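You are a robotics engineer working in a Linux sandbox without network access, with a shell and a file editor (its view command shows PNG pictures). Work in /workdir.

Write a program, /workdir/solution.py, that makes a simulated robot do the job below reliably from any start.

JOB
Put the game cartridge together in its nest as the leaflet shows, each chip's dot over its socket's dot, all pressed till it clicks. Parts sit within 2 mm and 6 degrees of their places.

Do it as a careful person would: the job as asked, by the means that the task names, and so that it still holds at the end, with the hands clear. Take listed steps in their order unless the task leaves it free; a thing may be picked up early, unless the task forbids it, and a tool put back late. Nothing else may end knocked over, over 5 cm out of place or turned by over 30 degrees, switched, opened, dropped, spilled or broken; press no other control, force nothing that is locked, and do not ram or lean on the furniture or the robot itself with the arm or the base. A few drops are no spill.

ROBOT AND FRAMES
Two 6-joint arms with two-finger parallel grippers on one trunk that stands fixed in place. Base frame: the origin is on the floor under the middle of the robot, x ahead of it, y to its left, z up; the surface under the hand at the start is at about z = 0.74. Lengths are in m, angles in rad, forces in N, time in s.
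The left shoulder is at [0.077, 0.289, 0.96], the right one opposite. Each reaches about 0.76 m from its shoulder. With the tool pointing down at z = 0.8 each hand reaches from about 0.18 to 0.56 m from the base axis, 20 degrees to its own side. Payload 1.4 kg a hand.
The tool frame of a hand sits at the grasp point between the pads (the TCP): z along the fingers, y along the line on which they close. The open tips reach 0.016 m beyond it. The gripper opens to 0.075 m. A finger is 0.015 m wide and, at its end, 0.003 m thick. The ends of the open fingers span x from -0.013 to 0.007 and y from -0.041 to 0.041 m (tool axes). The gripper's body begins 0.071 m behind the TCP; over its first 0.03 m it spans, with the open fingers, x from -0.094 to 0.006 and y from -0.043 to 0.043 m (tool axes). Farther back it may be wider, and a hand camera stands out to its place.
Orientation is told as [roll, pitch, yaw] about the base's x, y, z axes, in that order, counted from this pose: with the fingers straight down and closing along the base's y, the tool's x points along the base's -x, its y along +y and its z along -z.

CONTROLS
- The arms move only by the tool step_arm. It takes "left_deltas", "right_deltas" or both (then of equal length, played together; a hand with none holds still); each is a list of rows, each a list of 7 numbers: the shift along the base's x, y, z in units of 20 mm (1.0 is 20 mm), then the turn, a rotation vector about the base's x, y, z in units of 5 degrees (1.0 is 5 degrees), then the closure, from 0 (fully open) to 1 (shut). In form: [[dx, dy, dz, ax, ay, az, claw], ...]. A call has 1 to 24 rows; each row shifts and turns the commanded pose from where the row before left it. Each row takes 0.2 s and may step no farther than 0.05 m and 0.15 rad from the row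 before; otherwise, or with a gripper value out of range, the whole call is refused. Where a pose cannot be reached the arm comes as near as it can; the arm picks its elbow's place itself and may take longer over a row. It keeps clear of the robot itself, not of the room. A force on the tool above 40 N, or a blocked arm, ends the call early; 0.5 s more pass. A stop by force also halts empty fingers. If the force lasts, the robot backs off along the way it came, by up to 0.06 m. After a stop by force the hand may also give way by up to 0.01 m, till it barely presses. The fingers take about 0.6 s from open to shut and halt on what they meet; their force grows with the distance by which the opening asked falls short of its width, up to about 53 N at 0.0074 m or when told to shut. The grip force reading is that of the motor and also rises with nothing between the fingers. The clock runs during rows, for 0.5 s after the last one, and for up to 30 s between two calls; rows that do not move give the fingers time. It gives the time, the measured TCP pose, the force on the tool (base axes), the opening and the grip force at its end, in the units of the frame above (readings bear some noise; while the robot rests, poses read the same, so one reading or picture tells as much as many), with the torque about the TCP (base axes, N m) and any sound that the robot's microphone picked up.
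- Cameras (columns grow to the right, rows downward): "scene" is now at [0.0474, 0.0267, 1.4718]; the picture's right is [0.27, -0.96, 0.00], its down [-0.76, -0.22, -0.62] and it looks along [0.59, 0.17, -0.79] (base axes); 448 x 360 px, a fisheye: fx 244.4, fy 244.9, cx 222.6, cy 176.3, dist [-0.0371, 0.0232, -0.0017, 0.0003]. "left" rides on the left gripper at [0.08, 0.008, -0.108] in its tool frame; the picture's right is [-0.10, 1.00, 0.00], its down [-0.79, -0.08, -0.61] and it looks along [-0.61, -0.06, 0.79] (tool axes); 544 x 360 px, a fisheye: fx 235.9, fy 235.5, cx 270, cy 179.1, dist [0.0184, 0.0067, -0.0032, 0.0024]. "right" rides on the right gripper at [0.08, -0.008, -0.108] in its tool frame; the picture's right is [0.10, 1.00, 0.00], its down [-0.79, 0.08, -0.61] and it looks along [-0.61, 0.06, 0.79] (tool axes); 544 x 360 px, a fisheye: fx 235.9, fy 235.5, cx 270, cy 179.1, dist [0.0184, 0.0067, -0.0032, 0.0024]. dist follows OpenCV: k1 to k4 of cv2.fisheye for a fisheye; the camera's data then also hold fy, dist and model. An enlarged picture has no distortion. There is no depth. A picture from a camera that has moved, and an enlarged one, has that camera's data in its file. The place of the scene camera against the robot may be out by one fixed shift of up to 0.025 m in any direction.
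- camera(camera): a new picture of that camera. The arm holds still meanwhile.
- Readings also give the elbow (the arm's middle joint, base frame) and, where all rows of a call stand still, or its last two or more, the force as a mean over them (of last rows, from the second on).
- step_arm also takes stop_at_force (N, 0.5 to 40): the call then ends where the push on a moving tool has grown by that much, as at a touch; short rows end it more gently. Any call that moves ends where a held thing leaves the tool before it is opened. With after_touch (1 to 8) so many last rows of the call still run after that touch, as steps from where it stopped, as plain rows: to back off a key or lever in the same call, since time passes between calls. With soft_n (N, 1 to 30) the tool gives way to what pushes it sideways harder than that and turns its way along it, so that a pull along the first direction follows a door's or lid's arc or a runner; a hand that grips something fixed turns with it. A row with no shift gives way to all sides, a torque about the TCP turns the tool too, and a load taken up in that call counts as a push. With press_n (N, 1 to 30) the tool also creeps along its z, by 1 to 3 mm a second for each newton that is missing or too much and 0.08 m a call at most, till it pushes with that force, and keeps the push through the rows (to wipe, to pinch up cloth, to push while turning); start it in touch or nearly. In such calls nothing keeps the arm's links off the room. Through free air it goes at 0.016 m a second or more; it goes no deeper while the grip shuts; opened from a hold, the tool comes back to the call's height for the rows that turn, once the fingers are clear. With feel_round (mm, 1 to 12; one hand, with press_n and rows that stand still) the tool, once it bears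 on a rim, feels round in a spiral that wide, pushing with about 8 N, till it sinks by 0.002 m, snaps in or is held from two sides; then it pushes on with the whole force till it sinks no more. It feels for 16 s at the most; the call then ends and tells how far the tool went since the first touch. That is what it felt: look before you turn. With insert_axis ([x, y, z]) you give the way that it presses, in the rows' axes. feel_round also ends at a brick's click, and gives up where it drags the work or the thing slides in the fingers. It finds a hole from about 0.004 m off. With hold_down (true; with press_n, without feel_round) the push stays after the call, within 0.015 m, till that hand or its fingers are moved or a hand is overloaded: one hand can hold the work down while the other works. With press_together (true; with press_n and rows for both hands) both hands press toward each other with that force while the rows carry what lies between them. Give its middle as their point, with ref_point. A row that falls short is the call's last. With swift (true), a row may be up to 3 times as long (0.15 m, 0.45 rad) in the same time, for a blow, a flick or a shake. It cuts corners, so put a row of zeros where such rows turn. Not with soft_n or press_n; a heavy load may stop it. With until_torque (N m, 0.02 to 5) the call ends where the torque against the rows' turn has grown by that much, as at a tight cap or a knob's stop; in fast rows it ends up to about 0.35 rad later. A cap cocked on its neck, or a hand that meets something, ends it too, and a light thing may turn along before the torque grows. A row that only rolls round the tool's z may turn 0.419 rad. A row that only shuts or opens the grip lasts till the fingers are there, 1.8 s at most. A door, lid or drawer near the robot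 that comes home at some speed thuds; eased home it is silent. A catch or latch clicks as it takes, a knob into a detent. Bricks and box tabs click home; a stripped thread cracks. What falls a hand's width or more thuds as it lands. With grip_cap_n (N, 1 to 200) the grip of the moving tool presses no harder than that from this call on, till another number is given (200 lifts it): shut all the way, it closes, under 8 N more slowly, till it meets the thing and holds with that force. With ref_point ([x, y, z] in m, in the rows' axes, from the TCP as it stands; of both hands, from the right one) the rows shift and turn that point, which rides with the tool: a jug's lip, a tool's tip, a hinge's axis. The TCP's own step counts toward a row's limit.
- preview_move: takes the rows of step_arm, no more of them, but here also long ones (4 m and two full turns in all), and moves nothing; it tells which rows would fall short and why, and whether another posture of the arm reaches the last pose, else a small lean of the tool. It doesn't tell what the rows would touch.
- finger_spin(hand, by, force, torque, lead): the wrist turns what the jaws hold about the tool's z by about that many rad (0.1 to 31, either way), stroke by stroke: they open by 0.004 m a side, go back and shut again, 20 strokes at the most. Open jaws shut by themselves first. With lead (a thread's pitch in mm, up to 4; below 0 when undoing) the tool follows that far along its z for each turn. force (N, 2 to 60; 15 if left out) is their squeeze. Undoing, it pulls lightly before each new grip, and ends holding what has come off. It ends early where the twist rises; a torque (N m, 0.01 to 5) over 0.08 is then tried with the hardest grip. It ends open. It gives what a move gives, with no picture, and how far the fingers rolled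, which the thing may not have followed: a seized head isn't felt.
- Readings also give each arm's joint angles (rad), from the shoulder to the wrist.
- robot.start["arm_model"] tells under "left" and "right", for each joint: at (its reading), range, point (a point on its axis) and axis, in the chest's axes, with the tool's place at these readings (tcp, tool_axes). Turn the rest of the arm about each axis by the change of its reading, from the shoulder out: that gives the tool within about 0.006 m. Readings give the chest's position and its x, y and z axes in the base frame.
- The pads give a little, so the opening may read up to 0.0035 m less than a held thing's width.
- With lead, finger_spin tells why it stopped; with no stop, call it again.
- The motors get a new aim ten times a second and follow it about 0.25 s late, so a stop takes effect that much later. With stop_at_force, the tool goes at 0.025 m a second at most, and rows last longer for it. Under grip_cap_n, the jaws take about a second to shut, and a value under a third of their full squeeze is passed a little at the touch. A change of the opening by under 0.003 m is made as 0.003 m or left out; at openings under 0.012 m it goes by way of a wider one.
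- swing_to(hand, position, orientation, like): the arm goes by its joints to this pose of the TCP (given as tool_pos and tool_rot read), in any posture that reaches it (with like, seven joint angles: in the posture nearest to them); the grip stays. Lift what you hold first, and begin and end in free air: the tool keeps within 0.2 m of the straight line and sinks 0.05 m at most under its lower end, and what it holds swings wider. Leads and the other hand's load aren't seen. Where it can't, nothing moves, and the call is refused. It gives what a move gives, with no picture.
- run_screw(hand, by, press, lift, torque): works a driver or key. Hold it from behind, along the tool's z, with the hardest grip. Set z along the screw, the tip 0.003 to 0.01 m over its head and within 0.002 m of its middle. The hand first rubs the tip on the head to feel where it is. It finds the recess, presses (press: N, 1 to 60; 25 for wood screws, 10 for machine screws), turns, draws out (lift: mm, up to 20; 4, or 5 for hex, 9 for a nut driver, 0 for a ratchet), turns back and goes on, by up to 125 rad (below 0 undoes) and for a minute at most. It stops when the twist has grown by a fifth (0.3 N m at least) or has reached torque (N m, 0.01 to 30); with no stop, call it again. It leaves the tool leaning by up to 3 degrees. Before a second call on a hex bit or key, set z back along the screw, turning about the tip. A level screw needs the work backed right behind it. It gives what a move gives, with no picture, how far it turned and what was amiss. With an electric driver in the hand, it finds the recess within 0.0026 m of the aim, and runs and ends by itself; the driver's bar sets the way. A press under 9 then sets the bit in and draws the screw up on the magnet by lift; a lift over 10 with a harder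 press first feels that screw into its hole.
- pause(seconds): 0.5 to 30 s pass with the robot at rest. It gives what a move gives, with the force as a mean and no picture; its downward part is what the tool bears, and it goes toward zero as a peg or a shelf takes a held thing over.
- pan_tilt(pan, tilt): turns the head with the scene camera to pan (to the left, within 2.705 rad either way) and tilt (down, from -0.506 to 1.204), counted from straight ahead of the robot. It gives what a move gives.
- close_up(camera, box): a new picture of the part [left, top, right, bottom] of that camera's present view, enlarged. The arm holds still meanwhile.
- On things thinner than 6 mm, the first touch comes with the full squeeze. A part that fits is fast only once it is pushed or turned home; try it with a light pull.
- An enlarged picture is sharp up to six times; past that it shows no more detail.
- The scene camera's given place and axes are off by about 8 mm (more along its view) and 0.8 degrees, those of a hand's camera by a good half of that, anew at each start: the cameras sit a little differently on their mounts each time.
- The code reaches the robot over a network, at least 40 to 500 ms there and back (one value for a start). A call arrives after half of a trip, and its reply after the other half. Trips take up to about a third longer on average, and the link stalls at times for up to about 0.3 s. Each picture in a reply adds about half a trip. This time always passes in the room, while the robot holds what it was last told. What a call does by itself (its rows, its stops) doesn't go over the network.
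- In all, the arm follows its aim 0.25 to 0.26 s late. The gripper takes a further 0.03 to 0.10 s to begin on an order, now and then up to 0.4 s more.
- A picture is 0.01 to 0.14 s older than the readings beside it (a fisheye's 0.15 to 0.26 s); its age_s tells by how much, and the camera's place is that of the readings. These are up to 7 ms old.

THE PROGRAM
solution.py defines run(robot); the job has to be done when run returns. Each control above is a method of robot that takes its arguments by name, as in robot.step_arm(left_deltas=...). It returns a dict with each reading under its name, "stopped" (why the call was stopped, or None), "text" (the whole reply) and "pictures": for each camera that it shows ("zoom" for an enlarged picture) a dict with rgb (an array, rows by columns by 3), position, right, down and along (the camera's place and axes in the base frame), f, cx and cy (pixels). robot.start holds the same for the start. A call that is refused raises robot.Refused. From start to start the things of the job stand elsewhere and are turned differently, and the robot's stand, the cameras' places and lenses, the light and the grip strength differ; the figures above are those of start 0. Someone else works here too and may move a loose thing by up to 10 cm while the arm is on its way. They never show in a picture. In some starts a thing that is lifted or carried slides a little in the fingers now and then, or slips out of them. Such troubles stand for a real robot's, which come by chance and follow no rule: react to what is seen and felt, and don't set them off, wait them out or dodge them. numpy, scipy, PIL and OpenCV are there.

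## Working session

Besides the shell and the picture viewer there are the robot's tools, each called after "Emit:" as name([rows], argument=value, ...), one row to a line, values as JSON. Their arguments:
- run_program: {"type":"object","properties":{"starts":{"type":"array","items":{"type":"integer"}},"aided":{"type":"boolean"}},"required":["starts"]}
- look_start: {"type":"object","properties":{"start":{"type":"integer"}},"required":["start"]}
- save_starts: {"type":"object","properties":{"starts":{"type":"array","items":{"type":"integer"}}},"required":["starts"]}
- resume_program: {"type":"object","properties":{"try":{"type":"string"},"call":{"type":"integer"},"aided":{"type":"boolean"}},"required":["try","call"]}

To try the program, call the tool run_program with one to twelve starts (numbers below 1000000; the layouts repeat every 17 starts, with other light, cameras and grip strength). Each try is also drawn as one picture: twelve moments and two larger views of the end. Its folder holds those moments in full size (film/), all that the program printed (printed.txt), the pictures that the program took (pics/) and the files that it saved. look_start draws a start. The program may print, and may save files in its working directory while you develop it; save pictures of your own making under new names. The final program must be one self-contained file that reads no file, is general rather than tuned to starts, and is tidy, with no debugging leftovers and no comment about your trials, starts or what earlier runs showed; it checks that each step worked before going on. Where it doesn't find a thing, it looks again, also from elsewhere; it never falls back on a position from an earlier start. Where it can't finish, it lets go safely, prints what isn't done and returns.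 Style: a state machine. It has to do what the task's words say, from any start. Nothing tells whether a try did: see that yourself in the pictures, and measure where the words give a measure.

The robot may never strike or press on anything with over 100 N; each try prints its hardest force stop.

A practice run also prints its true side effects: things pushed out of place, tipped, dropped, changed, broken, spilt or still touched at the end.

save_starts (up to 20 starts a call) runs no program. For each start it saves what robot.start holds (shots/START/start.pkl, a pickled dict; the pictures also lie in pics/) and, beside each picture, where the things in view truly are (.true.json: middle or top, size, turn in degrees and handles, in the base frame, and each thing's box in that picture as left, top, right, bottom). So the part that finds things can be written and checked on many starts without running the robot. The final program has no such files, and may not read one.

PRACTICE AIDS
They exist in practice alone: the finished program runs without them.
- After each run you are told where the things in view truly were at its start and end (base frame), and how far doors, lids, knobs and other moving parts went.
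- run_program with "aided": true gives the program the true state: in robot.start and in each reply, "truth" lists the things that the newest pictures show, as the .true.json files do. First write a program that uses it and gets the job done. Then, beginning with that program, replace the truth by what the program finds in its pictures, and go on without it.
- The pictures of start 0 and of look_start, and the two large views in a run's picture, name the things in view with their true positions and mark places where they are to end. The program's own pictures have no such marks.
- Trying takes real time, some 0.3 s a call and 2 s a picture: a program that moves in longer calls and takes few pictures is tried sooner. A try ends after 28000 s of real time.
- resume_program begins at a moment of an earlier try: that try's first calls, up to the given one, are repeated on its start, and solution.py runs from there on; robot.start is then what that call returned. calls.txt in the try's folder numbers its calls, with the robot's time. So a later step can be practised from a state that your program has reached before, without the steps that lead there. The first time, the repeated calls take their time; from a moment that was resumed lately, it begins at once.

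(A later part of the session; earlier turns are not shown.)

```bash
cd /workdir && wc -l src/*.py && cat src/a_geometry.py src/b_shapes.py
```

```text
   83 src/a_geometry.py
  203 src/b_shapes.py
  171 src/c_vision.py
  270 src/d_arm.py
  266 src/e_bench.py
  163 src/f_plan.py
  234 src/g_skills.py
  185 src/h_job.py
 1575 total
"""Puts the game cartridge together in its nest.

Lengths are in mm and angles in rad unless a name says otherwise. Poses are 4 x 4
matrices in the tray's frame: its origin is on the mat under the middle of the nest,
x points to the leaflet and z up. A hand's pose is that of the middle of its fingertips.
"""
import itertools

import cv2
import numpy as np

# ---------------------------------------------------------------- rigid geometry

DEG = np.pi / 180
DOWN = np.diag([-1.0, 1.0, -1.0])


def rotation(vector):
    return cv2.Rodrigues(np.array(vector, float))[0]


def rotation_vector(matrix):
    axis = np.array([matrix[2, 1] - matrix[1, 2], matrix[0, 2] - matrix[2, 0],
                     matrix[1, 0] - matrix[0, 1]]) / 2
    sine, cosine = np.linalg.norm(axis), (np.trace(matrix) - 1) / 2
    if cosine < -0.99:
        return cv2.Rodrigues(np.ascontiguousarray(matrix))[0].ravel()
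    return axis if sine < 1e-9 else axis * np.arctan2(sine, cosine) / sine


def pose(point=(0, 0, 0), axes=np.eye(3)):
    result = np.eye(4)
    result[:3, :3], result[:3, 3] = axes, point
    return result


def level(x, y, z, yaw_deg=0.0):
    return pose((x, y, z), rotation((0, 0, yaw_deg * DEG)))


def hand_pose(point, yaw_deg, pitch_deg):
    """Fingers down; a positive pitch leans their tips away from the hand's camera."""
    return level(*point, yaw_deg) @ pose(axes=rotation((0, -pitch_deg * DEG, 0)) @ DOWN)


def inverse(frame):
    return pose(-frame[:3, :3].T @ frame[:3, 3], frame[:3, :3].T)


def carry(frame, points):
    return np.asarray(points) @ frame[:3, :3].T + frame[:3, 3]


def raised(frame, height):
    return pose((0, 0, height)) @ frame


def twist(step, centre):
    """The motion that shifts by step[:3] and turns by step[3:] about the centre."""
    axes = rotation(step[3:])
    return pose(centre - axes @ centre + step[:3], axes)


def gap(goal, frame):
    """The shift and turn that take a frame to its goal."""
    return np.r_[goal[:3, 3] - frame[:3, 3], rotation_vector(goal[:3, :3] @ frame[:3, :3].T)]


def yaw_of(frame):
    return np.arctan2(-frame[0, 1], frame[1, 1]) / DEG


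def tilt_of(frame):
    return np.arccos(np.clip(frame[2, 2], -1, 1)) / DEG


def spread(shift, turn_deg, axes=np.eye(3)):
    """The covariance of a pose, from its standard deviations along the given axes."""
    both = np.kron(np.eye(2), axes)
    deviations = np.r_[np.ones(3) * shift, np.ones(3) * turn_deg * DEG]
    return both @ np.diag(deviations ** 2) @ both.T


# ---------------------------------------------------------------- what the things look like

class Shape:
    """Points on a thing's visible edges, and boxes that fill its body.

    An edge's shade is 1 where its left side (the inside of an outline) is the brighter
    one, -1 where it is the darker one and 0 where the light decides.
    """

    def __init__(self, spacing=1.5):
        self.spacing = spacing
        self.points, self.tangents = np.zeros((0, 3)), np.zeros((0, 3))
        self.shades, self.boxes = np.zeros(0), np.zeros((0, 2, 3))

    def add(self, points, tangents, shade):
        self.points = np.vstack([self.points, points])
        self.tangents = np.vstack([self.tangents, np.broadcast_to(tangents, points.shape)])
        self.shades = np.r_[self.shades, np.broadcast_to(shade, len(points))]

    def line(self, start, end, shade=0, margin=0.7):
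        span = np.subtract(end, start, dtype=float)
        length = np.linalg.norm(span)
        count = max(1, round((length - 2 * margin) / self.spacing))
        along = margin + (length - 2 * margin) * (np.arange(count) + 0.5) / count
        self.add(start + np.outer(along, span / length), span / length, shade)

    def path(self, corners, z, shade=0, margin=0.7):
        for start, end in zip(corners, corners[1:]):
            self.line((*start, z), (*end, z), shade, margin)

    def rectangle(self, x, y, width, length, z, shade=0, margin=0.7):
        signs = (1, -1), (1, 1), (-1, 1), (-1, -1), (1, -1)
        self.path([(x + a * width / 2, y + b * length / 2) for a, b in signs], z, shade, margin)

    def circle(self, x, y, radius, z, shade=0, least=14):
        count = max(least, round(2 * np.pi * radius / self.spacing))
        angle = np.arange(count) * 2 * np.pi / count
        cos, sin, zero = np.cos(angle), np.sin(angle), np.zeros(count)
        self.add(np.c_[x + radius * cos, y + radius * sin, z + zero], np.c_[-sin, cos, zero], shade)

    def box(self, x, y, width, length, bottom, top):
        corners = [(x - width / 2, y - length / 2, bottom), (x + width / 2, y + length / 2, top)]
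        self.boxes = np.concatenate([self.boxes, [corners]])

    def include(self, other, frame=np.eye(4), chosen=slice(None)):
        self.add(carry(frame, other.points[chosen]), other.tangents[chosen] @ frame[:3, :3].T,
                 other.shades[chosen])
        return self


PEGS = (18, 34), (0, -40)


def nest_shape():
    """The nest with the back shell in it."""
    shape = Shape(2.0)
    shape.rectangle(0, 0, 85.7, 127.65, 5.75, 1, 5)
    shape.box(0, 0, 85, 127, 0, 5.75)
    shape.path([(-29, 50), (-29, -50), (29, -50), (29, 50)], 13.8)
    shape.path([(-26.5, 50), (-26.5, -47.5), (26.5, -47.5), (26.5, 50)], 13.8, -1)
    shape.line((26, 50, 8.1), (-26, 50, 8.1), -1)
    shape.box(0, -48.75, 58, 2.5, 5.75, 13.8)
    for y, left, right in (34, -26, 13), (-3, -26, 26), (-40, -26, -5), (-40, 5, 26):
        shape.line((left, y - 1.57, 11.5), (right, y - 1.57, 11.5), 1)
        shape.line((right, y + 1.57, 11.5), (left, y + 1.57, 11.5), 1)
    for x, y in PEGS:
        shape.circle(x, y, 4.56, 11.5, 1)
        shape.box(x, y, 3.5, 3.5, 11.5, 16.5)
    for a in -1, 1:
        shape.box(a * 27.75, 0, 2.5, 100, 5.75, 13.8)
        for b in -1, 1:
            top = [(31.5, 52.5), (31.5, 37.9), (36.07, 37.9), (36.07, 57.1), (16.9, 57.1),
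                   (16.9, 52.5), (31.5, 52.5)]
            shape.path([(a * x, b * y) for x, y in top], 18.05, margin=0.5)
            shape.path([(a * 29.06, b * 37.9), (a * 29.06, b * 50.2), (a * 16.9, b * 50.2)], 15.8)
            shape.box(a * 33.78, b * 47.5, 4.57, 19.2, 5.75, 18.05)
            shape.box(a * 26.48, b * 54.8, 19.17, 4.6, 5.75, 18.05)
    return shape


PADS = (50, -125, 10.2), (-20, -125, 10.2), (-90, -125, 10.2)
BOARD_FOAM, CELL_POST, SHIELD_BLOCK = (35, 140, 12), (15, -190, 9), (-55, -190, 8)
MAT_HEIGHT, TABLE = 748.0, -8.0
MAT_LOW, MAT_HIGH = np.array([-185, -240]), np.array([115, 240])
LEAFLET_FOOT, LEAFLET_LEAN = 120, 0.5


def tray_shape():
    """All that is fixed on the tray: the nest, the parts' holders and the job ticket."""
    shape = nest_shape()
    for x, y, top in PADS:
        shape.rectangle(x, y, 29.86, 51.93, 10, 0, 2)
        shape.rectangle(x, y, 29.86, 51.93, 0.2, -1, 2)
        shape.box(x, y, 29.7, 51.8, 0, top)
    for (x, y, top), size in (BOARD_FOAM, (30, 70)), (CELL_POST, (9, 9)), (SHIELD_BLOCK, (12, 26)):
        shape.box(x, y, *size, 0, top)
    shape.box(110, 190, 12, 80, 0, 46)
    return shape


def board_shape():
    shape = Shape(2.0)
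    shape.rectangle(0, 0, 50.6, 89.7, 1.6, 0, 2.5)
    shape.box(0, 0, 50.6, 89.7, 0, 1.6)
    shape.line((-23.5, 38.57, 1.6), (23.5, 38.57, 1.6), 1)
    for x, y in PEGS:
        shape.circle(x, y, 3.81, 1.6)
        shape.circle(x, y, 2.76, 1.6, -1)
    for x, y, width, length in (13.5, 8, 20.09, 42.68), (-13.5, 13, 20.09, 32.54), (-13, -11.5, 22.36, 12.45):
        shape.rectangle(x, y, width, length, 6.07, 0, 2)
        shape.box(x, y, width, length, 1.6, 6.07)
    for side in -1, 1:
        shape.rectangle(13.5 + side * 7.62, 8, 1.64, 39.78, 6.07, -1, 0.6)
        shape.rectangle(-13.5 + side * 7.62, 13, 1.64, 29.6, 6.07, -1, 0.6)
        shape.rectangle(-13, -11.5 + side * 3.81, 19.46, 1.64, 6.07, -1, 0.6)
    for x, y in (13.5, 26.73), (-13.5, 26.65), (-21.56, -11.5):
        shape.circle(x, y, 1.88, 6.14, 1)
    shape.circle(13, -28, 11.62, 2.77)
    shape.rectangle(13, -28, 3.19, 12.18, 2.82, 1, 0.5)
    for a, b in itertools.product((-1, 1), repeat=2):
        shape.box(13 + a * 8, -28 + b * 8, 3, 3, 1.6, 6)
    shape.rectangle(-14, -30.5, 15.08, 17.07, 3.76, 0, 1.2)
    shape.box(-14, -30.5, 15.08, 17.07, 1.6, 3.76)
    shape.rectangle(-14, -30.5, 9.09, 9.09, 5.05, -1)
    shape.box(-14, -30.5, 9.09, 9.09, 1.6, 5.05)
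    return shape


CHIP_HEIGHT = 7.3


def chip_shape(width, length, pins, pin_reach, dot, label_length=None):
    """A chip standing on its pins, with its dot toward +y."""
    shape = Shape(1.2)
    shape.rectangle(0, 0, width, length, CHIP_HEIGHT)
    shape.box(0, 0, width, length, 3.5, CHIP_HEIGHT)
    shape.circle(0, dot, 1.88, CHIP_HEIGHT, 1, least=48)
    if label_length:
        shape.rectangle(0, -2.5, 11.13, label_length, CHIP_HEIGHT, 1)
    shoulder = CHIP_HEIGHT - 1.8
    for side, y in itertools.product((-1, 1), (np.arange(pins) - (pins - 1) / 2) * 2.54):
        shape.add(np.array([[side * pin_reach, y, shoulder]]), (0, side, 0), 1)
        for end in -1, 1:
            shape.add(np.array([[side * (pin_reach - 0.4), y + end * 0.775, shoulder]]), (-end, 0, 0), 1)
    return shape


def cell_shape():
    shape = Shape(0.8)
    shape.circle(0, 0, 9.7, 3.1)
    shape.box(0, 0, 18, 8, 0, 3.1)
    shape.box(0, 0, 8, 18, 0, 3.1)
    shape.box(0, 0, 13.6, 13.6, 0, 3.1)
    return shape


def shield_shape():
    shape = Shape(0.8)
    shape.rectangle(0, 0, 18.1, 20.05, 5.1, 0, 1.2)
    shape.box(0, 0, 18.1, 20.05, 0, 5.1)
    return shape


def front_shape():
    shape = Shape(2.0)
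    shape.rectangle(0, 0, 58, 100, 12, 0, 2)
    shape.box(0, 0, 58, 100, 0, 12)
    shape.rectangle(0, 7.9, 46.08, 66.2, 12)
    shape.circle(14.55, -13.35, 4.05, 12, 1)
    shape.path([(0, -25.2), (-5.5, -13.3), (9.3, 1.25), (-7.3, 17.2), (3.8, 27.8), (-9.1, 41)], 12, 1)
    return shape


FINGER_FRONT, FINGER_BACK, PAD_REACH = 6.4, -7.4, 1.3


def finger_section(height):
    """A finger's back edge, inner face and outer face at this height above its tip."""
    return -6.44 - 0.842 * height, 0.03 * height - 0.16, max(2.8 + 0.173 * height, 0.412 * height - 3.62)


def finger_corners(side, opening, heights):
    corners = []
    for height in heights:
        back, inner, outer = finger_section(height)
        corners += [(x, side * (opening / 2 + y), -height)
                    for x, y in ((FINGER_FRONT, inner), (FINGER_FRONT, outer), (back, inner), (back, inner + 2.8))]
    return np.array(corners)


def fingers_shape(opening):
    """The outline of both fingers as their own camera sees it."""
    shape = Shape(0.7)
    for side in -1, 1:
        for low, high in (2, 26), (31, 50):
            shape.line(*finger_corners(side, opening, (low, high))[[1, 5]], side, 0)
        shape.line(*finger_corners(side, opening, (2, 35))[[2, 6]], -side, 0)
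        inner, end = side * (opening / 2 - 0.16), side * (opening / 2 + 1.9)
        shape.line((4.4, inner, -0.1), (-2.1, inner, -0.1), -side, 0)
        shape.add(np.array([(6.2, end + y, -0.1) for y in np.linspace(-0.3, 0.3, 6)]), (0, 1, 0), 1)
    return shape
```

```bash
cd /workdir && cat src/c_vision.py src/d_arm.py
```

```text
# ---------------------------------------------------------------- fitting shapes to pictures

def camera_pose(picture):
    left, _, right = np.linalg.svd(np.c_[picture["right"], picture["down"], picture["along"]])
    return pose(1000 * np.array(picture["position"]), left @ right)


def slopes(image, blur):
    smooth = cv2.GaussianBlur(image.astype(np.float32), (0, 0), blur)
    return cv2.Sobel(smooth, -1, 1, 0) / 8, cv2.Sobel(smooth, -1, 0, 1) / 8


def sample(image, pixels, method=cv2.INTER_LINEAR):
    return cv2.remap(image, pixels.astype(np.float32), None, method, borderMode=cv2.BORDER_REPLICATE)


class Fit:
    """The motion that lays a shape on a picture, and how well it then agrees with it."""

    def __init__(self, motion, information, matched, seen):
        self.motion, self.information, self.matched, self.seen = motion, information, matched, seen
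        self.quality = matched / max(seen, 20)


class View:
    """An enlarged picture, with the pose of its camera."""

    DIRECTIONS = 16

    def __init__(self, picture, camera):
        self.rgb, self.camera = picture["rgb"], camera
        self.focal, self.middle = picture["f"], np.array([picture["cx"], picture["cy"]])
        self.registered = False
        self.covered = np.zeros(self.rgb.shape[:2], np.uint8)
        self.slopes = {blur: slopes(self.rgb, blur) for blur in (1.0, 1.6)}

    def project(self, points):
        local = (points - self.camera[:3, 3]) @ self.camera[:3, :3]
        return local[..., :2] / np.maximum(local[..., 2:], 1) * self.focal + self.middle

    def cover(self, corners, margin=3):
        """Leaves out the part of the picture that a convex body hides."""
        hull = cv2.convexHull(np.round(self.project(corners)).astype(np.int32))
        cv2.fillConvexPoly(self.covered, hull, 1)
        cv2.polylines(self.covered, [hull], True, 1, 2 * margin)

    def clear(self, pixels):
        size = np.array(self.rgb.shape[1::-1])
        held = np.clip(pixels, 0, size - 1).astype(int)
        inside = ((pixels > 4) & (pixels < size - 5)).all(-1)
        return inside & (self.covered[held[..., 1], held[..., 0]] == 0)

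    def unhidden(self, shape, frame, solids):
        """The edges of a shape that none of the solids, (shape, pose) pairs, hides."""
        points = carry(frame, shape.points)
        seen = np.ones(len(points), bool)
        for solid, place in solids:
            starts = carry(inverse(place), points)[:, None]
            rays = carry(inverse(place), self.camera[:3, 3]) - starts + 1e-9
            low, high = (solid.boxes[:, 0] + 0.1 - starts) / rays, (solid.boxes[:, 1] - 0.1 - starts) / rays
            enter, leave = np.minimum(low, high).max(2), np.maximum(low, high).min(2)
            seen &= ~(leave > np.maximum(enter, 0) + 1e-3).any(1)
        return Shape().include(shape, frame, seen)

    def find_edges(self, points, tangents, shades, reach):
        """For each point, the picture's edge nearest to it, sought across its direction."""
        pixels = self.project(points)
        along = self.project(points + 0.1 * tangents) - pixels
        normals = np.c_[along[:, 1], -along[:, 0]] / (np.linalg.norm(along, axis=1)[:, None] + 1e-9)
        offsets = np.arange(-reach - 1, reach + 1.01, 0.5)
        grid = pixels[:, None] + offsets[:, None] * normals[:, None]
        dx, dy = (sample(s, grid, cv2.INTER_CUBIC) for s in self.slopes[1.0 if reach < 6 else 1.6])
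        nx, ny = normals[:, None, :1], normals[:, None, 1:]
        across, askew = dx * nx + dy * ny, dx * ny - dy * nx
        strength = np.sqrt((across ** 2).mean(2))
        before, here, after = strength[:, :-2], strength[:, 1:-1], strength[:, 2:]
        fitting = (across.sum(2) * shades[:, None] >= 0) & (strength > 1.5 * np.sqrt((askew ** 2).mean(2)))
        peaks = (here >= before) & (here > after) & (here > 1.2) & fitting[:, 1:-1]
        merit = peaks * np.sqrt(here) * np.exp(-0.5 * (offsets[1:-1] / (0.6 * reach)) ** 2)
        best = np.arange(len(points)), merit.argmax(1)
        bend = before[best] - 2 * here[best] + after[best] - 1e-9
        offset = offsets[1:-1][best[1]] + np.clip(0.25 * (before[best] - after[best]) / bend, -0.5, 0.5)
        found = pixels + offset[:, None] * normals
        seen = self.clear(pixels)
        weights = here[best] / (here[best] + 4) * (merit[best] > 0) * seen * self.clear(found)
        return found, normals, weights, seen

    def fit(self, edges, centre, doubt, guess=np.eye(4), reaches=(7, 5, 4, 3, 2, 2)):
        """Moves the edges about the centre, within the doubt (a covariance), onto the picture's."""
        if len(edges.points) < 10:
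            return Fit(guess, np.zeros((6, 6)), 0, 0)
        prior, motion, axes = np.linalg.inv(doubt), guess, self.camera[:3, :3]
        for reach in reaches:
            found, normals, weights, seen = self.find_edges(
                carry(motion, edges.points), edges.tangents @ motion[:3, :3].T, edges.shades, reach)
            for _ in range(3):
                points, pivot = carry(motion, edges.points), carry(motion, centre)
                local = (points - self.camera[:3, 3]) @ axes
                depth = np.maximum(local[:, 2:], 1)
                errors = ((self.project(points) - found) * normals).sum(1)
                push = np.c_[normals, -(normals * local[:, :2] / depth).sum(1)] * self.focal / depth @ axes.T
                jacobian = np.c_[push, np.cross(points - pivot, push)]
                trust = weights / (1 + (errors / (0.3 * reach)) ** 2)
                information = jacobian.T @ (jacobian * trust[:, None])
                moved = np.r_[pivot - centre, rotation_vector(motion[:3, :3])]
                step = np.linalg.solve(information + prior, -jacobian.T @ (trust * errors) - prior @ moved)
                motion = twist(step, pivot) @ motion
        return Fit(motion, information, int(((np.abs(errors) < 1) & (weights > 0)).sum()), int(seen.sum()))

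    def edge_maps(self, corner, cells, cell):
        """Seen from above on the corner's level: the strength of edges, by direction and shade."""
        rows, columns = np.mgrid[0:cells[0], 0:cells[1]]
        pixels = self.project(corner + cell * np.dstack([rows, columns, 0 * rows]))
        footprint = cell * self.focal / np.linalg.norm(corner - self.camera[:3, 3])
        dy, dx = slopes(sample(cv2.GaussianBlur(self.rgb, (0, 0), 0.35 * footprint), pixels), 0.8)
        total = (dx ** 2 + dy ** 2).mean(2) + 1
        clear, widen, maps = self.clear(pixels), np.ones((3, 3), np.uint8), {}
        half = self.DIRECTIONS // 2
        for k in range(half):
            across = dx * np.float32(np.cos(k * np.pi / half)) + dy * np.float32(np.sin(k * np.pi / half))
            power = (across ** 2).mean(2)
            strength = np.sqrt(power) / (np.sqrt(power) + 4) * (power / total) ** 3
            rising = across.sum(2) > 0
            for keys, keep in ((((k, 0), (k + half, 0)), 1), (((k, 1), (k + half, -1)), rising),
                               (((k, -1), (k + half, 1)), ~rising)):
                layer = (strength * keep).astype(np.float32)
                layer = 0.5 * (layer + cv2.dilate(layer, widen))
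                layer = (layer - 0.7 * cv2.blur(layer, (11, 11))) * clear
                maps.update(dict.fromkeys(keys, layer))
        return maps

    def search(self, edges, guesses, reach, cell, count=3):
        """The best few of the guesses (motions of the edges), each also shifted level by up to reach."""
        if len(edges.points) < 10:
            return []
        chosen = np.linspace(0, len(edges.points) - 1, min(len(edges.points), 160)).astype(int)
        eye, plane = self.camera[:3, 3], np.median(edges.points[:, 2])

        def flatten(points):
            return (eye + (points - eye) * (plane - eye[2]) / (points[..., 2:] - eye[2]))[..., :2]

        points = np.array([carry(guess, edges.points[chosen]) for guess in guesses])
        tangents = np.array([edges.tangents[chosen] @ guess[:3, :3].T for guess in guesses])
        flat = flatten(points)
        along = flatten(points + 0.1 * tangents) - flat
        bins = np.round(np.arctan2(along[..., 0], -along[..., 1]) * self.DIRECTIONS / (2 * np.pi))
        bins = bins.astype(int) % self.DIRECTIONS
        steps = np.ceil(np.ones(2) * reach / cell).astype(int)
        origin = flat.min((0, 1))
        starts = np.round((flat - origin) / cell).astype(int)
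        size = 2 * steps + 1
        maps = self.edge_maps(np.r_[origin - steps * cell, plane], starts.max((0, 1)) + size, cell)
        ranked = []
        for guess, corners, directions, places in zip(guesses, starts, bins, points):
            score = np.zeros(size, np.float32)
            for (i, j), direction, shade in zip(corners, directions, edges.shades[chosen]):
                score += maps[direction, shade][i:i + size[0], j:j + size[1]]
            for _ in range(2):
                peak = np.array(np.unravel_index(score.argmax(), size))
                shift = np.r_[(peak - steps) * cell, 0]
                ranked.append((score.max(), pose(shift) @ guess, places + shift))
                cv2.circle(score, (int(peak[1]), int(peak[0])), 4, -1e3, -1)
        best = []
        for _, motion, places in sorted(ranked, key=lambda entry: -entry[0]):
            if all(np.linalg.norm(places - other, axis=1).mean() > 3 * cell for _, other in best):
                best.append((motion, places))
                if len(best) == count:
                    break
        return [motion for motion, _ in best]


# ---------------------------------------------------------------- the arms

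JOINTS = [0, 1, 3, 4, 5, 6]
TCP_TO_TIPS = pose((0, 0, 16))
FULL_OPENING = 75.0
ROW_SHIFT, ROW_TURN, ROWS_PER_CALL = 45.0, 0.14, 24


class Chain:
    """An arm's kinematics in the robot's base frame, for many postures at once."""

    def __init__(self, start, side):
        model, chest = start["arm_model"][side], np.array(start["chest position"])
        self.zero = np.array(model["at"])[JOINTS]
        self.pivots = 1000 * (np.array(model["point"])[JOINTS] + chest)
        axes = np.array(model["axis"])[JOINTS]
        self.axes = axes / np.linalg.norm(axes, axis=1)[:, None]
        left, _, right = np.linalg.svd(np.array(model["tool_axes"]).T)
        self.tips = pose(1000 * (np.array(model["tcp"]) + chest), left @ right) @ TCP_TO_TIPS
        self.low, self.high = np.array(model["range"])[JOINTS].T + [[0.03], [-0.03]]
        self.low[2] = 0.36  # keeps the elbow bent

    def forward(self, angles):
        """The fingertips' poses and their Jacobians."""
        angles = np.asarray(angles)
        frame = np.broadcast_to(np.eye(4), angles.shape[:-1] + (4, 4))
        axes, pivots = [], []
        for k, (axis, pivot) in enumerate(zip(self.axes, self.pivots)):
            axes.append(frame[..., :3, :3] @ axis)
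            pivots.append(frame[..., :3, :3] @ pivot + frame[..., :3, 3])
            spin = np.zeros((4, 4))
            spin[:3, :3], spin[:3, 3] = np.cross(np.eye(3), axis), np.cross(pivot, axis)
            angle = (angles[..., k] - self.zero[k])[..., None, None]
            frame = frame @ (np.eye(4) + np.sin(angle) * spin + (1 - np.cos(angle)) * spin @ spin)
        frame = frame @ self.tips
        axes, pivots = np.stack(axes, -2), np.stack(pivots, -2)
        columns = np.concatenate([np.cross(axes, frame[..., None, :3, 3] - pivots), axes], -1)
        return frame, np.swapaxes(columns, -1, -2)

    def first_guess(self, goals):
        def bearing(vectors):
            return np.arctan2(vectors[..., 1], vectors[..., 0])

        def wrapped(angle):
            return (angle + np.pi) % (2 * np.pi) - np.pi

        upright = np.array([0, 0.7, 1.4, 0.9, np.pi / 2, 0])
        frame, jacobian = self.forward(upright)
        swing = wrapped(bearing(goals[:, :3, 3] - self.pivots[0]) - bearing(frame[:3, 3] - self.pivots[0]))
        roll = wrapped(bearing(goals[:, :3, 1]) - bearing(frame[:3, 1]) - swing)
        angles = np.tile(upright, (len(goals), 1))
        angles[:, 0], angles[:, 5] = swing * jacobian[5, 0], roll * jacobian[5, 5]
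        return angles

    def solve(self, goals, offsets, angles=None):
        """Joint readings for the goals, given the joints' offsets, and whether each is reached."""
        angles = self.first_guess(goals) if angles is None else angles
        scale = np.array([1, 1, 1, 200, 200, 200])
        for _ in range(25):
            frames, jacobians = self.forward(angles + offsets)
            turn = np.cross(frames[:, :3, :3], goals[:, :3, :3], axis=1).sum(2) / 2
            errors = np.c_[goals[:, :3, 3] - frames[:, :3, 3], turn] * scale
            if np.abs(errors).max() < 0.01:
                break
            transposed = np.swapaxes(jacobians, 1, 2) * scale
            normal = transposed @ np.swapaxes(transposed, 1, 2) + 20 * np.eye(6)
            steps = np.linalg.solve(normal, transposed @ errors[..., None])[..., 0]
            steps /= np.maximum(1, np.abs(steps).max(1, keepdims=True) / 0.4)
            angles = np.clip(angles + steps, self.low, self.high)
        return angles, np.abs(errors).max(1) < 0.5


def by_sense(table, way):
    return np.where(way > 0, table[1], table[0])


class Arm:
    """One arm: where its fingertips truly are, and how to move its soft, sticky joints.

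    A Kalman filter holds the errors of the six joint readings and of the base's place
    on the tray (x, y, z, yaw); every picture of known things corrects them.
    """

    # Per joint; where there are two rows, the first is for turning backward.
    USUAL_LAG = np.array([[-7, -26, -11, -14, -11, -11], [7, 17, 9, 7, 11, 10]]) / 1000
    BREAKAWAY = np.array([[0, -15, 0, 0, 0, 0], [0, 5, 0, 0, 0, 0]]) / 1000
    LEAST_STEP = np.array([[4, 25, 7, 7, 4.5, 6], [4, 13, 7, 7, 4.5, 6]]) / 1000
    STEP_SCATTER = np.array([[1.5, 7, 3.5, 3, 2, 2], [1.5, 3.5, 3.5, 3, 2, 2]]) / 1000
    STIFFNESS = np.array([80, 80, 80, 40, 10, 10]) * 1000

    def __init__(self, robot, side):
        self.robot, self.side, self.chain = robot, side, Chain(robot.start, side)
        self.reading = robot.start
        self.aim = self.angles
        self.closure = 0.0
        self.lag = self.USUAL_LAG.copy()
        self.base = pose((0, 0, -MAT_HEIGHT))
        self.errors = np.zeros(10)
        self.doubt = np.diag(np.r_[0.015, 0.02, 0.02, 0.04, 0.04, 0.04, 20, 20, 8, 0.02] ** 2)
        self.seen_at = self.angles
        self.camera = None
        self.adrift = False
        self.emptied = False
        self.sounds = []

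    @property
    def angles(self):
        return np.array(self.reading[self.side + "_joint angles"])[JOINTS]

    @property
    def opening(self):
        return 1000 * self.reading[self.side + "_gripper_width"]

    def footing(self):
        return pose(self.errors[6:9], rotation((0, 0, self.errors[9]))) @ self.base

    def tips_and_jacobian(self):
        frame, jacobian = self.chain.forward(self.angles + self.errors[:6])
        footing = self.footing()
        return footing @ frame, np.kron(np.eye(2), footing[:3, :3]) @ jacobian

    @property
    def tips(self):
        return self.tips_and_jacobian()[0]

    def solve(self, goals, angles=None):
        return self.chain.solve(inverse(self.footing()) @ np.array(goals), self.errors[:6], angles)

    # The filter

    def sensitivity(self):
        tips, jacobian = self.tips_and_jacobian()
        swing = np.r_[np.cross((0, 0, 1), tips[:3, 3] - self.errors[6:9]), 0, 0, 1]
        return np.c_[jacobian, np.eye(6)[:, :3], swing]

    def expect(self):
        """The covariance of the fingertips' pose, grown by the way since the last picture."""
        way = np.abs(self.angles - self.seen_at)
        self.seen_at = self.angles
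        self.doubt[:6, :6] += np.diag(0.002 ** 2 + (0.008 * way) ** 2 + (0.005 * np.linalg.norm(way)) ** 2)
        sensitivity = self.sensitivity()
        return sensitivity @ self.doubt @ sensitivity.T

    def correct(self, tips, information):
        sensitivity = self.sensitivity()
        shared = self.doubt @ sensitivity.T
        expected = sensitivity @ shared
        for _ in range(3):
            self.errors += shared @ np.linalg.solve(expected, gap(tips, self.tips))
        self.doubt -= shared @ np.linalg.solve(np.eye(6) + information @ expected, information) @ shared.T
        self.doubt = (self.doubt + self.doubt.T) / 2

    # Motion

    def send(self, rows, **options):
        self.reading = self.robot.step_arm(**{self.side + "_deltas": np.array(rows).tolist()}, **options)
        self.sounds += [line for line in self.reading["text"].splitlines() if line.startswith("heard")]
        self.emptied |= "left the tool" in (self.reading["stopped"] or "")

    def play(self, aims, rest=1, **options):
        """Leads the joints' aims through the given postures, a row or more for each."""
        rows = []
        for aim in list(aims) + [aims[-1]] * rest:
            for count in itertools.count(1):
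                frames = self.chain.forward(np.linspace(self.aim, aim, count + 1))[0] @ inverse(TCP_TO_TIPS)
                steps = np.array([gap(after, before) for before, after in zip(frames, frames[1:])])
                if (np.linalg.norm(steps.reshape(-1, 2, 3), axis=2) < (ROW_SHIFT, ROW_TURN)).all():
                    break
            rows += [np.r_[step[:3] / 20, step[3:] / (5 * DEG), self.closure] for step in steps]
            self.aim = aim
        for first in range(0, len(rows), ROWS_PER_CALL):
            self.send(rows[first:first + ROWS_PER_CALL], **options)
            if self.reading["stopped"] or "out of reach" in self.reading["text"]:
                self.aim, self.adrift = self.angles, True
                return False
        return True

    def find_aim(self):
        """After a stop the motors' aim is not known: a swing of all joints to and fro shows it."""
        self.adrift, trails = False, []
        for aim in self.aim + 0.08 * np.array([1, -1, -1, 1, 1, 1]), self.aim:
            self.play([np.clip(aim, self.chain.low, self.chain.high)])
            trails.append(self.aim - self.angles)
        self.aim = self.aim - np.mean(trails, 0) + self.lag.mean(0)

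    def follow(self, postures, free=True):
        """Takes the joints through the postures, leading each by what friction holds it back."""
        way = np.diff(np.vstack([self.angles, postures]), axis=0)
        turning = np.abs(way) > 1e-4
        lead = np.where(turning, by_sense(self.lag, way), self.lag.mean(0))
        lead[:-1][:1] += by_sense(self.BREAKAWAY, way[0])
        done = self.play(postures + lead)
        if done and free and not self.adrift:
            self.learn_lag(self.angles - postures[0] + way[0], way[-1] * turning[-1], way.sum(0))
        return done

    def learn_lag(self, moved, last_way, whole_way):
        for joint in np.flatnonzero(last_way):
            sense = int(last_way[joint] > 0)
            if abs(moved[joint]) > 0.003:
                surprise = np.clip((self.aim - self.angles)[joint] - self.lag[sense, joint], -0.015, 0.015)
                self.lag[:, joint] += 0.15 * surprise
                self.lag[sense, joint] += 0.2 * surprise
            elif abs(whole_way[joint]) > 0.99 * self.LEAST_STEP[sense, joint]:
                self.lag[sense, joint] += 0.002 * np.sign(last_way[joint])
        self.lag = np.clip(self.lag, self.USUAL_LAG - 0.018, self.USUAL_LAG + 0.018)

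    def way_to(self, goal, end, speed):
        """Postures up to the end: along a straight line, or, for a swing, at its height."""
        start, origin = self.angles, self.tips
        way = gap(goal, origin)
        count = int(np.ceil(max(1, np.linalg.norm(way[:3]) / (0.2 * speed), 1.25 * np.abs(end - start).max() / ROW_TURN)))
        shares = np.r_[np.arange(1, count), count - 0.25, count][:, None] / count
        postures, line = start + shares * (end - start), origin[:3, 3] + shares * way[:3]
        frames = self.footing() @ self.chain.forward(postures + self.errors[:6])[0]
        frames[:, :3, 3] = line
        straight, reached = self.solve(frames, postures)
        if reached.all() and np.linalg.norm(way[3:]) < 0.3:
            return straight
        lifting = np.array([0, 1, 0, -1, 0, 0])
        for _ in range(3):
            frames, jacobians = self.chain.forward(postures + self.errors[:6])
            short = line[:, 2] - (self.footing() @ frames)[:, 2, 3]
            postures = postures + np.outer(short / (jacobians[:, 2] @ lifting), lifting)
        return np.clip(postures, self.chain.low, self.chain.high)

    def move(self, goal, speed=150, free=True):
        """Tells whether the hand got to the goal. It stays where it is if that is out of reach."""
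        (end,), (reached,) = self.solve([goal])
        return reached and self.follow(self.way_to(goal, end, speed), free=free)

    def nudge(self, wanted, tolerance):
        """One small step by the wanted shift and turn, with the joints that can do it best."""
        weighted, target = tolerance @ self.tips_and_jacobian()[1], tolerance @ wanted
        best_cost, best = np.inf, None
        for chosen in list(itertools.product((False, True), repeat=6))[1:]:
            moving, step = np.array(chosen), np.zeros(6)
            step[moving] = np.linalg.lstsq(weighted[:, moving], target, rcond=None)[0]
            step = np.sign(step) * np.maximum(np.abs(step), by_sense(self.LEAST_STEP, step))
            scatter = weighted * by_sense(self.STEP_SCATTER, step) * moving
            cost = ((weighted @ step - target) ** 2).sum() + (scatter ** 2).sum()
            if cost < best_cost:
                best_cost, best = cost, step
        return self.follow(np.clip(self.angles + best, self.chain.low, self.chain.high)[None])

    def slant(self):
        """How the fingertips shift and turn for each mm that the shoulder alone lifts them."""
        column = self.tips_and_jacobian()[1][:, 1]
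        return column / column[2]

    def sink(self, depth):
        """Down by the shoulder alone, which lets no other joint's friction spoil the way."""
        step = np.eye(6)[1] * -depth / self.tips_and_jacobian()[1][2, 1]
        first = self.angles + np.where(step > 0, self.lag[1], self.lag.mean(0))
        return self.play([first + share * step for share in (0.4, 0.6, 0.8, 1)])

    def push(self, force):
        """Bears straight down, by the joints' stiffness, with about this force (N)."""
        jacobian = self.tips_and_jacobian()[1]
        self.doubt[:6, :6] += np.eye(6) * (0.0001 * force) ** 2
        return self.play([self.angles + self.lag.mean(0) - force * jacobian[2] / self.STIFFNESS], 2)

    def clicked_since(self, count):
        return any("snap" in sound or "click" in sound for sound in self.sounds[count:])

    def set_opening(self, opening, **options):
        self.closure = float(np.clip(1 - opening / FULL_OPENING, 0, 1))
        self.play([self.aim], **options)
```

```bash
cd /workdir && cat src/e_bench.py
```

```text
# ---------------------------------------------------------------- what stands where

NEAR_BOX, WIDE_BOX = [180, 55, 360, 235], [130, 0, 410, 280]


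def steps_within(limit, step):
    count = min(3, round(limit / step))
    return step * np.arange(-count, count + 1)


def thinned(heights, step):
    kept = []
    for height in heights:
        if not kept or height > kept[-1] + step:
            kept.append(height)
    return kept


class Trouble(Exception):
    """A step did not work."""


class Part:
    """A part of the cartridge, and what is known of its place.

    On its way down it meets its seat's rim at the height `rim` above the seat; once inside,
    it rests at the height `catch` till it is pressed home. It looks the same at so many `turns`.
    """

    def __init__(self, name, shape, size, holder, seat, rim, catch, grip_depth, turns=1, grip_offsets=(0,)):
        self.name, self.shape, self.size = name, shape, np.array(size)
        self.seat, self.rim, self.catch, self.turns = seat, rim, catch, turns
        self.grip_depth, self.grip_offsets = grip_depth, grip_offsets
        self.likely_at = holder
        self.pose = None
        self.measured = False
        self.hand = self.in_hand = None
        self.seated = False

    @property
    def top(self):
        return carry(self.pose, (0, 0, self.size[2]))

    @property
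    def radius(self):
        return np.hypot(*self.size[:2]) / 2


def make_parts():
    """The parts in the leaflet's order. Seats are on the board, but for its own and the shell's."""
    return [
        Part("board", board_shape(), (51, 90, 1.6), BOARD_FOAM, level(0, 0, 11.5), 5.0, 0, 2.0),
        Part("game chip", chip_shape(13.86, 40.4, 16, 7.89, 17.92, 31.77), (15.8, 40.4, CHIP_HEIGHT),
             PADS[0], level(13.5, 8, 2.6), 3.1, 1.5, 3.4),
        Part("save chip", chip_shape(13.86, 30.3, 12, 7.89, 12.83, 21.63), (15.8, 30.3, CHIP_HEIGHT),
             PADS[1], level(-13.5, 13, 2.6), 3.1, 1.5, 3.4),
        Part("lock chip", chip_shape(6.5, 20.1, 8, 4.11, 7.75), (8.2, 20.1, CHIP_HEIGHT),
             PADS[2], level(-13, -11.5, 2.6, 90), 3.1, 1.5, 3.4),
        Part("coin cell", cell_shape(), (19.6, 19.6, 3.1), CELL_POST, level(13, -28, 2.8), 3.6, 2.0, 2.5, turns=12),
        Part("tin shield", shield_shape(), (18.1, 20.05, 5.1), SHIELD_BLOCK, level(-14, -30.5, 1.6), 2.8, 1.4, 3.5,
             turns=2),
        Part("front shell", front_shape(), (58, 100, 12), None, level(0, 0, 13.8), 3.8, 1.8, 6.5,
             grip_offsets=(0, -18, 18)),
    ]


class Bench:
    """The tray and its parts, and the looking that keeps their places up to date."""

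    def __init__(self, robot):
        self.robot, self.tray, self.parts = robot, tray_shape(), make_parts()
        self.arms = [Arm(robot, side) for side in ("left", "right")]
        self.head = None

    def seat_of(self, part):
        board, shell = self.parts[0], self.parts[-1]
        return part.seat if part in (board, shell) else board.pose @ part.seat

    def solids(self, without=None):
        placed = [part for part in self.parts if part.pose is not None and part is not without]
        return [(self.tray, np.eye(4))] + [(part.shape, part.pose) for part in placed]

    def edges_of(self, view, shape, frame):
        edges = view.unhidden(shape, frame, self.solids())
        return Shape().include(edges, chosen=view.clear(view.project(edges.points)))

    def landmarks(self, view):
        edges = view.unhidden(self.tray, np.eye(4), self.solids())
        for part in self.parts:
            if part.measured:
                edges.include(view.unhidden(part.shape, part.pose, self.solids()))
        return edges

    def enlarge(self, camera, box):
        return self.robot.close_up(camera=camera, box=box)["pictures"]["zoom"]

    # The head's camera

    def head_view(self, point, half_width):
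        """An enlarged picture around a point on the tray."""
        lens = self.robot.start["pictures"]["scene"]
        ray = carry(inverse(self.head), point)
        off_axis = np.hypot(ray[0], ray[1]) + 1e-9
        middle = np.array([lens["cx"], lens["cy"]]) + lens["f"] * np.arctan2(off_axis, ray[2]) * ray[:2] / off_axis
        half = lens["f"] * half_width / np.linalg.norm(ray)
        middle = np.clip(middle, half, np.array(lens["rgb"].shape[1::-1]) - half)
        return View(self.enlarge("scene", np.r_[middle - half, middle + half].round().astype(int).tolist()), self.head)

    def find_tray(self, pan):
        self.robot.pan_tilt(pan=pan, tilt=1.08)
        picture = self.enlarge("scene", [114, 70, 334, 290])
        given = camera_pose(picture)
        ahead = given[:3, 3] + given[:3, 2] * (MAT_HEIGHT - given[2, 3]) / given[2, 2]
        view = View(picture, inverse(pose(ahead)) @ given)
        edges = view.unhidden(self.tray, np.eye(4), self.solids())
        guesses = view.search(edges, [level(0, 0, 0, yaw) for yaw in range(-44, 45, 2)], 260, 2.5)
        fits = [view.fit(edges, np.zeros(3), spread((400, 400, 20), (1, 1, 40)), guess) for guess in guesses]
        self.head = inverse(max(fits, key=lambda fit: fit.matched).motion) @ view.camera
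        view = self.head_view((-25, -45, 0), 135)
        self.register(view, np.zeros(3), spread(15, 1.5))
        self.head = view.camera
        seen = given @ inverse(self.head)
        for arm in self.arms:
            arm.base = inverse(level(seen[0, 3], seen[1, 3], MAT_HEIGHT, yaw_of(seen)))
        return view.registered

    def search_tray(self, part):
        """Poses at which the head's camera sees something like the part: the likeliest first."""
        if part.radius > 40:
            middles, reach, cell = [(-55, 0, 0)], np.array([190, 290]), 2.2
        else:
            middles, reach, cell = itertools.product((-135, 30), (-210, -70, 70, 210), [0]), np.array([90, 80]), 0.9
        found = []
        for middle in middles:
            view = self.head_view(middle, reach.max() + 20)
            self.mask_others(view, part)
            found += self.seek(view, part, middle, reach, cell)
        return [place for place, fit in sorted(found, key=lambda entry: -entry[1].matched) if fit.quality > 0.4]

    def mask_others(self, view, part):
        """Leaves the small parts out of the search for another part."""
        corners = np.array(list(itertools.product((-0.5, 0.5), (-0.5, 0.5), (0, 1))))
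        for other in self.parts[1:-1]:
            if other is not part:
                view.cover(carry(pose(other.likely_at) if other.pose is None else other.pose, corners * other.size), 1)

    # The hands' cameras

    def register(self, view, centre, doubt):
        """Corrects the view's camera so that the known things lie where it shows them."""
        edges = self.landmarks(view)
        pixels, size = view.project(edges.points), view.rgb.shape[0]
        edges = Shape().include(edges, chosen=(np.abs(pixels - size / 2) < 0.6 * size).all(1))
        inside = Shape().include(edges, chosen=view.clear(view.project(edges.points)))
        fit = view.fit(edges, centre, doubt)
        for doubt, good_enough in (doubt, 0.7 if np.trace(doubt) < 4 else 2), (doubt + spread(4, 1), 0.6):
            if fit.quality < good_enough:
                reach, rise, yaw = np.sqrt([doubt[0, 0] + doubt[1, 1], doubt[2, 2], doubt[5, 5]])
                guesses = [twist(np.array([0, 0, z, 0, 0, a]), centre)
                           for z in steps_within(2 * rise, 5) for a in steps_within(2 * yaw, 0.03)]
                for guess in view.search(inside, guesses, 6 + 3 * reach, 1.0 if reach < 10 else 1.5):
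                    other = view.fit(edges, centre, doubt, guess, (14, 10, 7, 5, 4, 3, 2, 2))
                    fit = other if other.matched > fit.matched else fit
        view.registered = fit.quality > 0.45
        if view.registered:
            view.camera = inverse(fit.motion) @ view.camera
        return fit

    def calibrate(self, arm):
        """Finds where the hand's camera sits, from the fingers in its picture."""
        picture, upright = self.enlarge(arm.side, NEAR_BOX), pose(axes=DOWN)
        view = View(picture, upright @ inverse(arm.chain.forward(arm.angles)[0]) @ camera_pose(picture))
        edges = Shape().include(fingers_shape(arm.opening), upright)
        guesses = view.search(edges, [pose((0, 0, z)) for z in range(-16, 17, 4)], 22, 0.7)
        fit = max((view.fit(edges, np.zeros(3), spread(8, 0.5), guess) for guess in guesses),
                  key=lambda fit: fit.matched)
        note("mount", fit.quality)
        if fit.quality > 0.6:
            arm.camera = upright @ inverse(fit.motion) @ view.camera

    def look(self, arm, box=NEAR_BOX):
        """A picture from the hand, which corrects the hand's place if it shows known things."""
        tips = arm.tips
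        view = View(self.enlarge(arm.side, box), tips @ arm.camera)
        for side, heights in itertools.product((-1, 1), ((-0.3, 27), (27, 85))):
            view.cover(carry(tips, finger_corners(side, arm.opening, heights)))
        view.cover(carry(tips, list(itertools.product((7, -90), (-65, 65), (-80, -100)))))
        self.carry_along(arm)
        fit = self.register(view, tips[:3, 3], arm.expect())
        if view.registered:
            arm.correct(view.camera @ inverse(arm.camera), fit.information)
            self.carry_along(arm)
        return view

    def carry_along(self, arm):
        for part in self.parts:
            if part.hand is arm:
                part.pose = arm.tips @ part.in_hand

    def refit(self, view, part, doubt):
        """Corrects a part's pose within the doubt. Tells how well it then matches the picture."""
        fit = view.fit(self.edges_of(view, part.shape, part.pose), part.top, doubt)
        if fit.quality > 0.4:
            part.pose = fit.motion @ part.pose
        return fit.quality

    def levels_near(self, point, reach, without):
        """The heights of what a part could lie on near this point."""
        inside = np.minimum(point[:2] - MAT_LOW, MAT_HIGH - point[:2]).min()
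        heights = {height for height, near in ((0, inside > -reach), (TABLE, inside < reach)) if near}
        for shape, place in self.solids(without):
            local = carry(inverse(place), point)[:2]
            near = (np.maximum(shape.boxes[:, 0, :2] - local, local - shape.boxes[:, 1, :2]) < reach).all(1)
            heights |= set(np.round(place[2, 3] + shape.boxes[near, 1, 2], 1))
        return sorted(height for height in heights if height < 30)

    def find_near(self, view, part, point, reach):
        """The part's pose near a point and how well it matches: level, unless a tilt fits far better."""
        point = np.array(point, float)
        found = []
        for height in thinned(self.levels_near(point, reach, part), 2.5):
            found += self.seek(view, part, np.r_[point[:2], height], reach, 0.6 if part.radius < 40 else 1.0)
        found.sort(key=lambda entry: -entry[1].matched)
        if not found:
            return None, 0.0
        place, best = found[0]
        for holder in PADS + (BOARD_FOAM, CELL_POST, SHIELD_BLOCK):
            if np.linalg.norm(place[:3, 3] - holder) < 5 and best.quality > 0.5:
                return self.lay_on(view, part, place, holder[2])
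        heights = self.levels_near(place[:3, 3], part.radius, part)
        place, quality = max((self.lay_on(view, part, place, height) for height in heights), key=lambda entry: entry[1])
        if len(heights) > 1:
            loose = [self.settle(view, part, start, spread((3, 3, 2), (6, 6, 5)), (12, 9, 7, 5, 4, 3, 2, 2))
                     for start, _ in found[:4]]
            tilted, gain = max(loose, key=lambda entry: entry[1])
            note("tilted", quality, gain, tilt_of(tilted), tilted[:3, 3])
            if gain > quality + 0.12:
                return tilted, gain
        return place, quality

    def lay_on(self, view, part, place, height):
        """The pose and match of the part if it lies level at this height, on the same line of sight."""
        top, eye = carry(place, (0, 0, part.size[2])), view.camera[:3, 3]
        top = eye + (top - eye) * (height + part.size[2] - eye[2]) / (top[2] - eye[2])
        return self.settle(view, part, level(*top[:2], height, yaw_of(place)), spread((2, 2, 0.05), (0.05, 0.05, 3)))

    def settle(self, view, part, place, doubt, reaches=(5, 4, 3, 2, 2)):
        edges = view.unhidden(part.shape, place, [(part.shape, place)])
        fit = view.fit(edges, carry(place, (0, 0, part.size[2])), doubt, reaches=reaches)
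        return fit.motion @ place, fit.matched / max(fit.seen, 0.6 * len(edges.points))

    def seek(self, view, part, point, reach, cell):
        """Poses of a level part near a point, turned any way, with their fits: the best first."""
        frame = pose(point)
        edges = Shape().include(part.shape, frame)
        step = min(6, np.degrees(2.5 * cell / (part.size[1] / 2)))
        guesses = [frame @ level(0, 0, 0, yaw) @ inverse(frame) for yaw in np.arange(0, 360 / part.turns, step)]
        found = []
        for guess in view.search(edges, guesses, reach, cell, 4):
            place = guess @ frame
            fit = view.fit(view.unhidden(part.shape, place, [(part.shape, place)]), place[:3, 3],
                           spread((3, 3, 0.3), (0.3, 0.3, 5)), reaches=(5, 4, 3, 2, 2))
            found.append((fit.motion @ place, fit))
        return sorted(found, key=lambda entry: -entry[1].matched)
```

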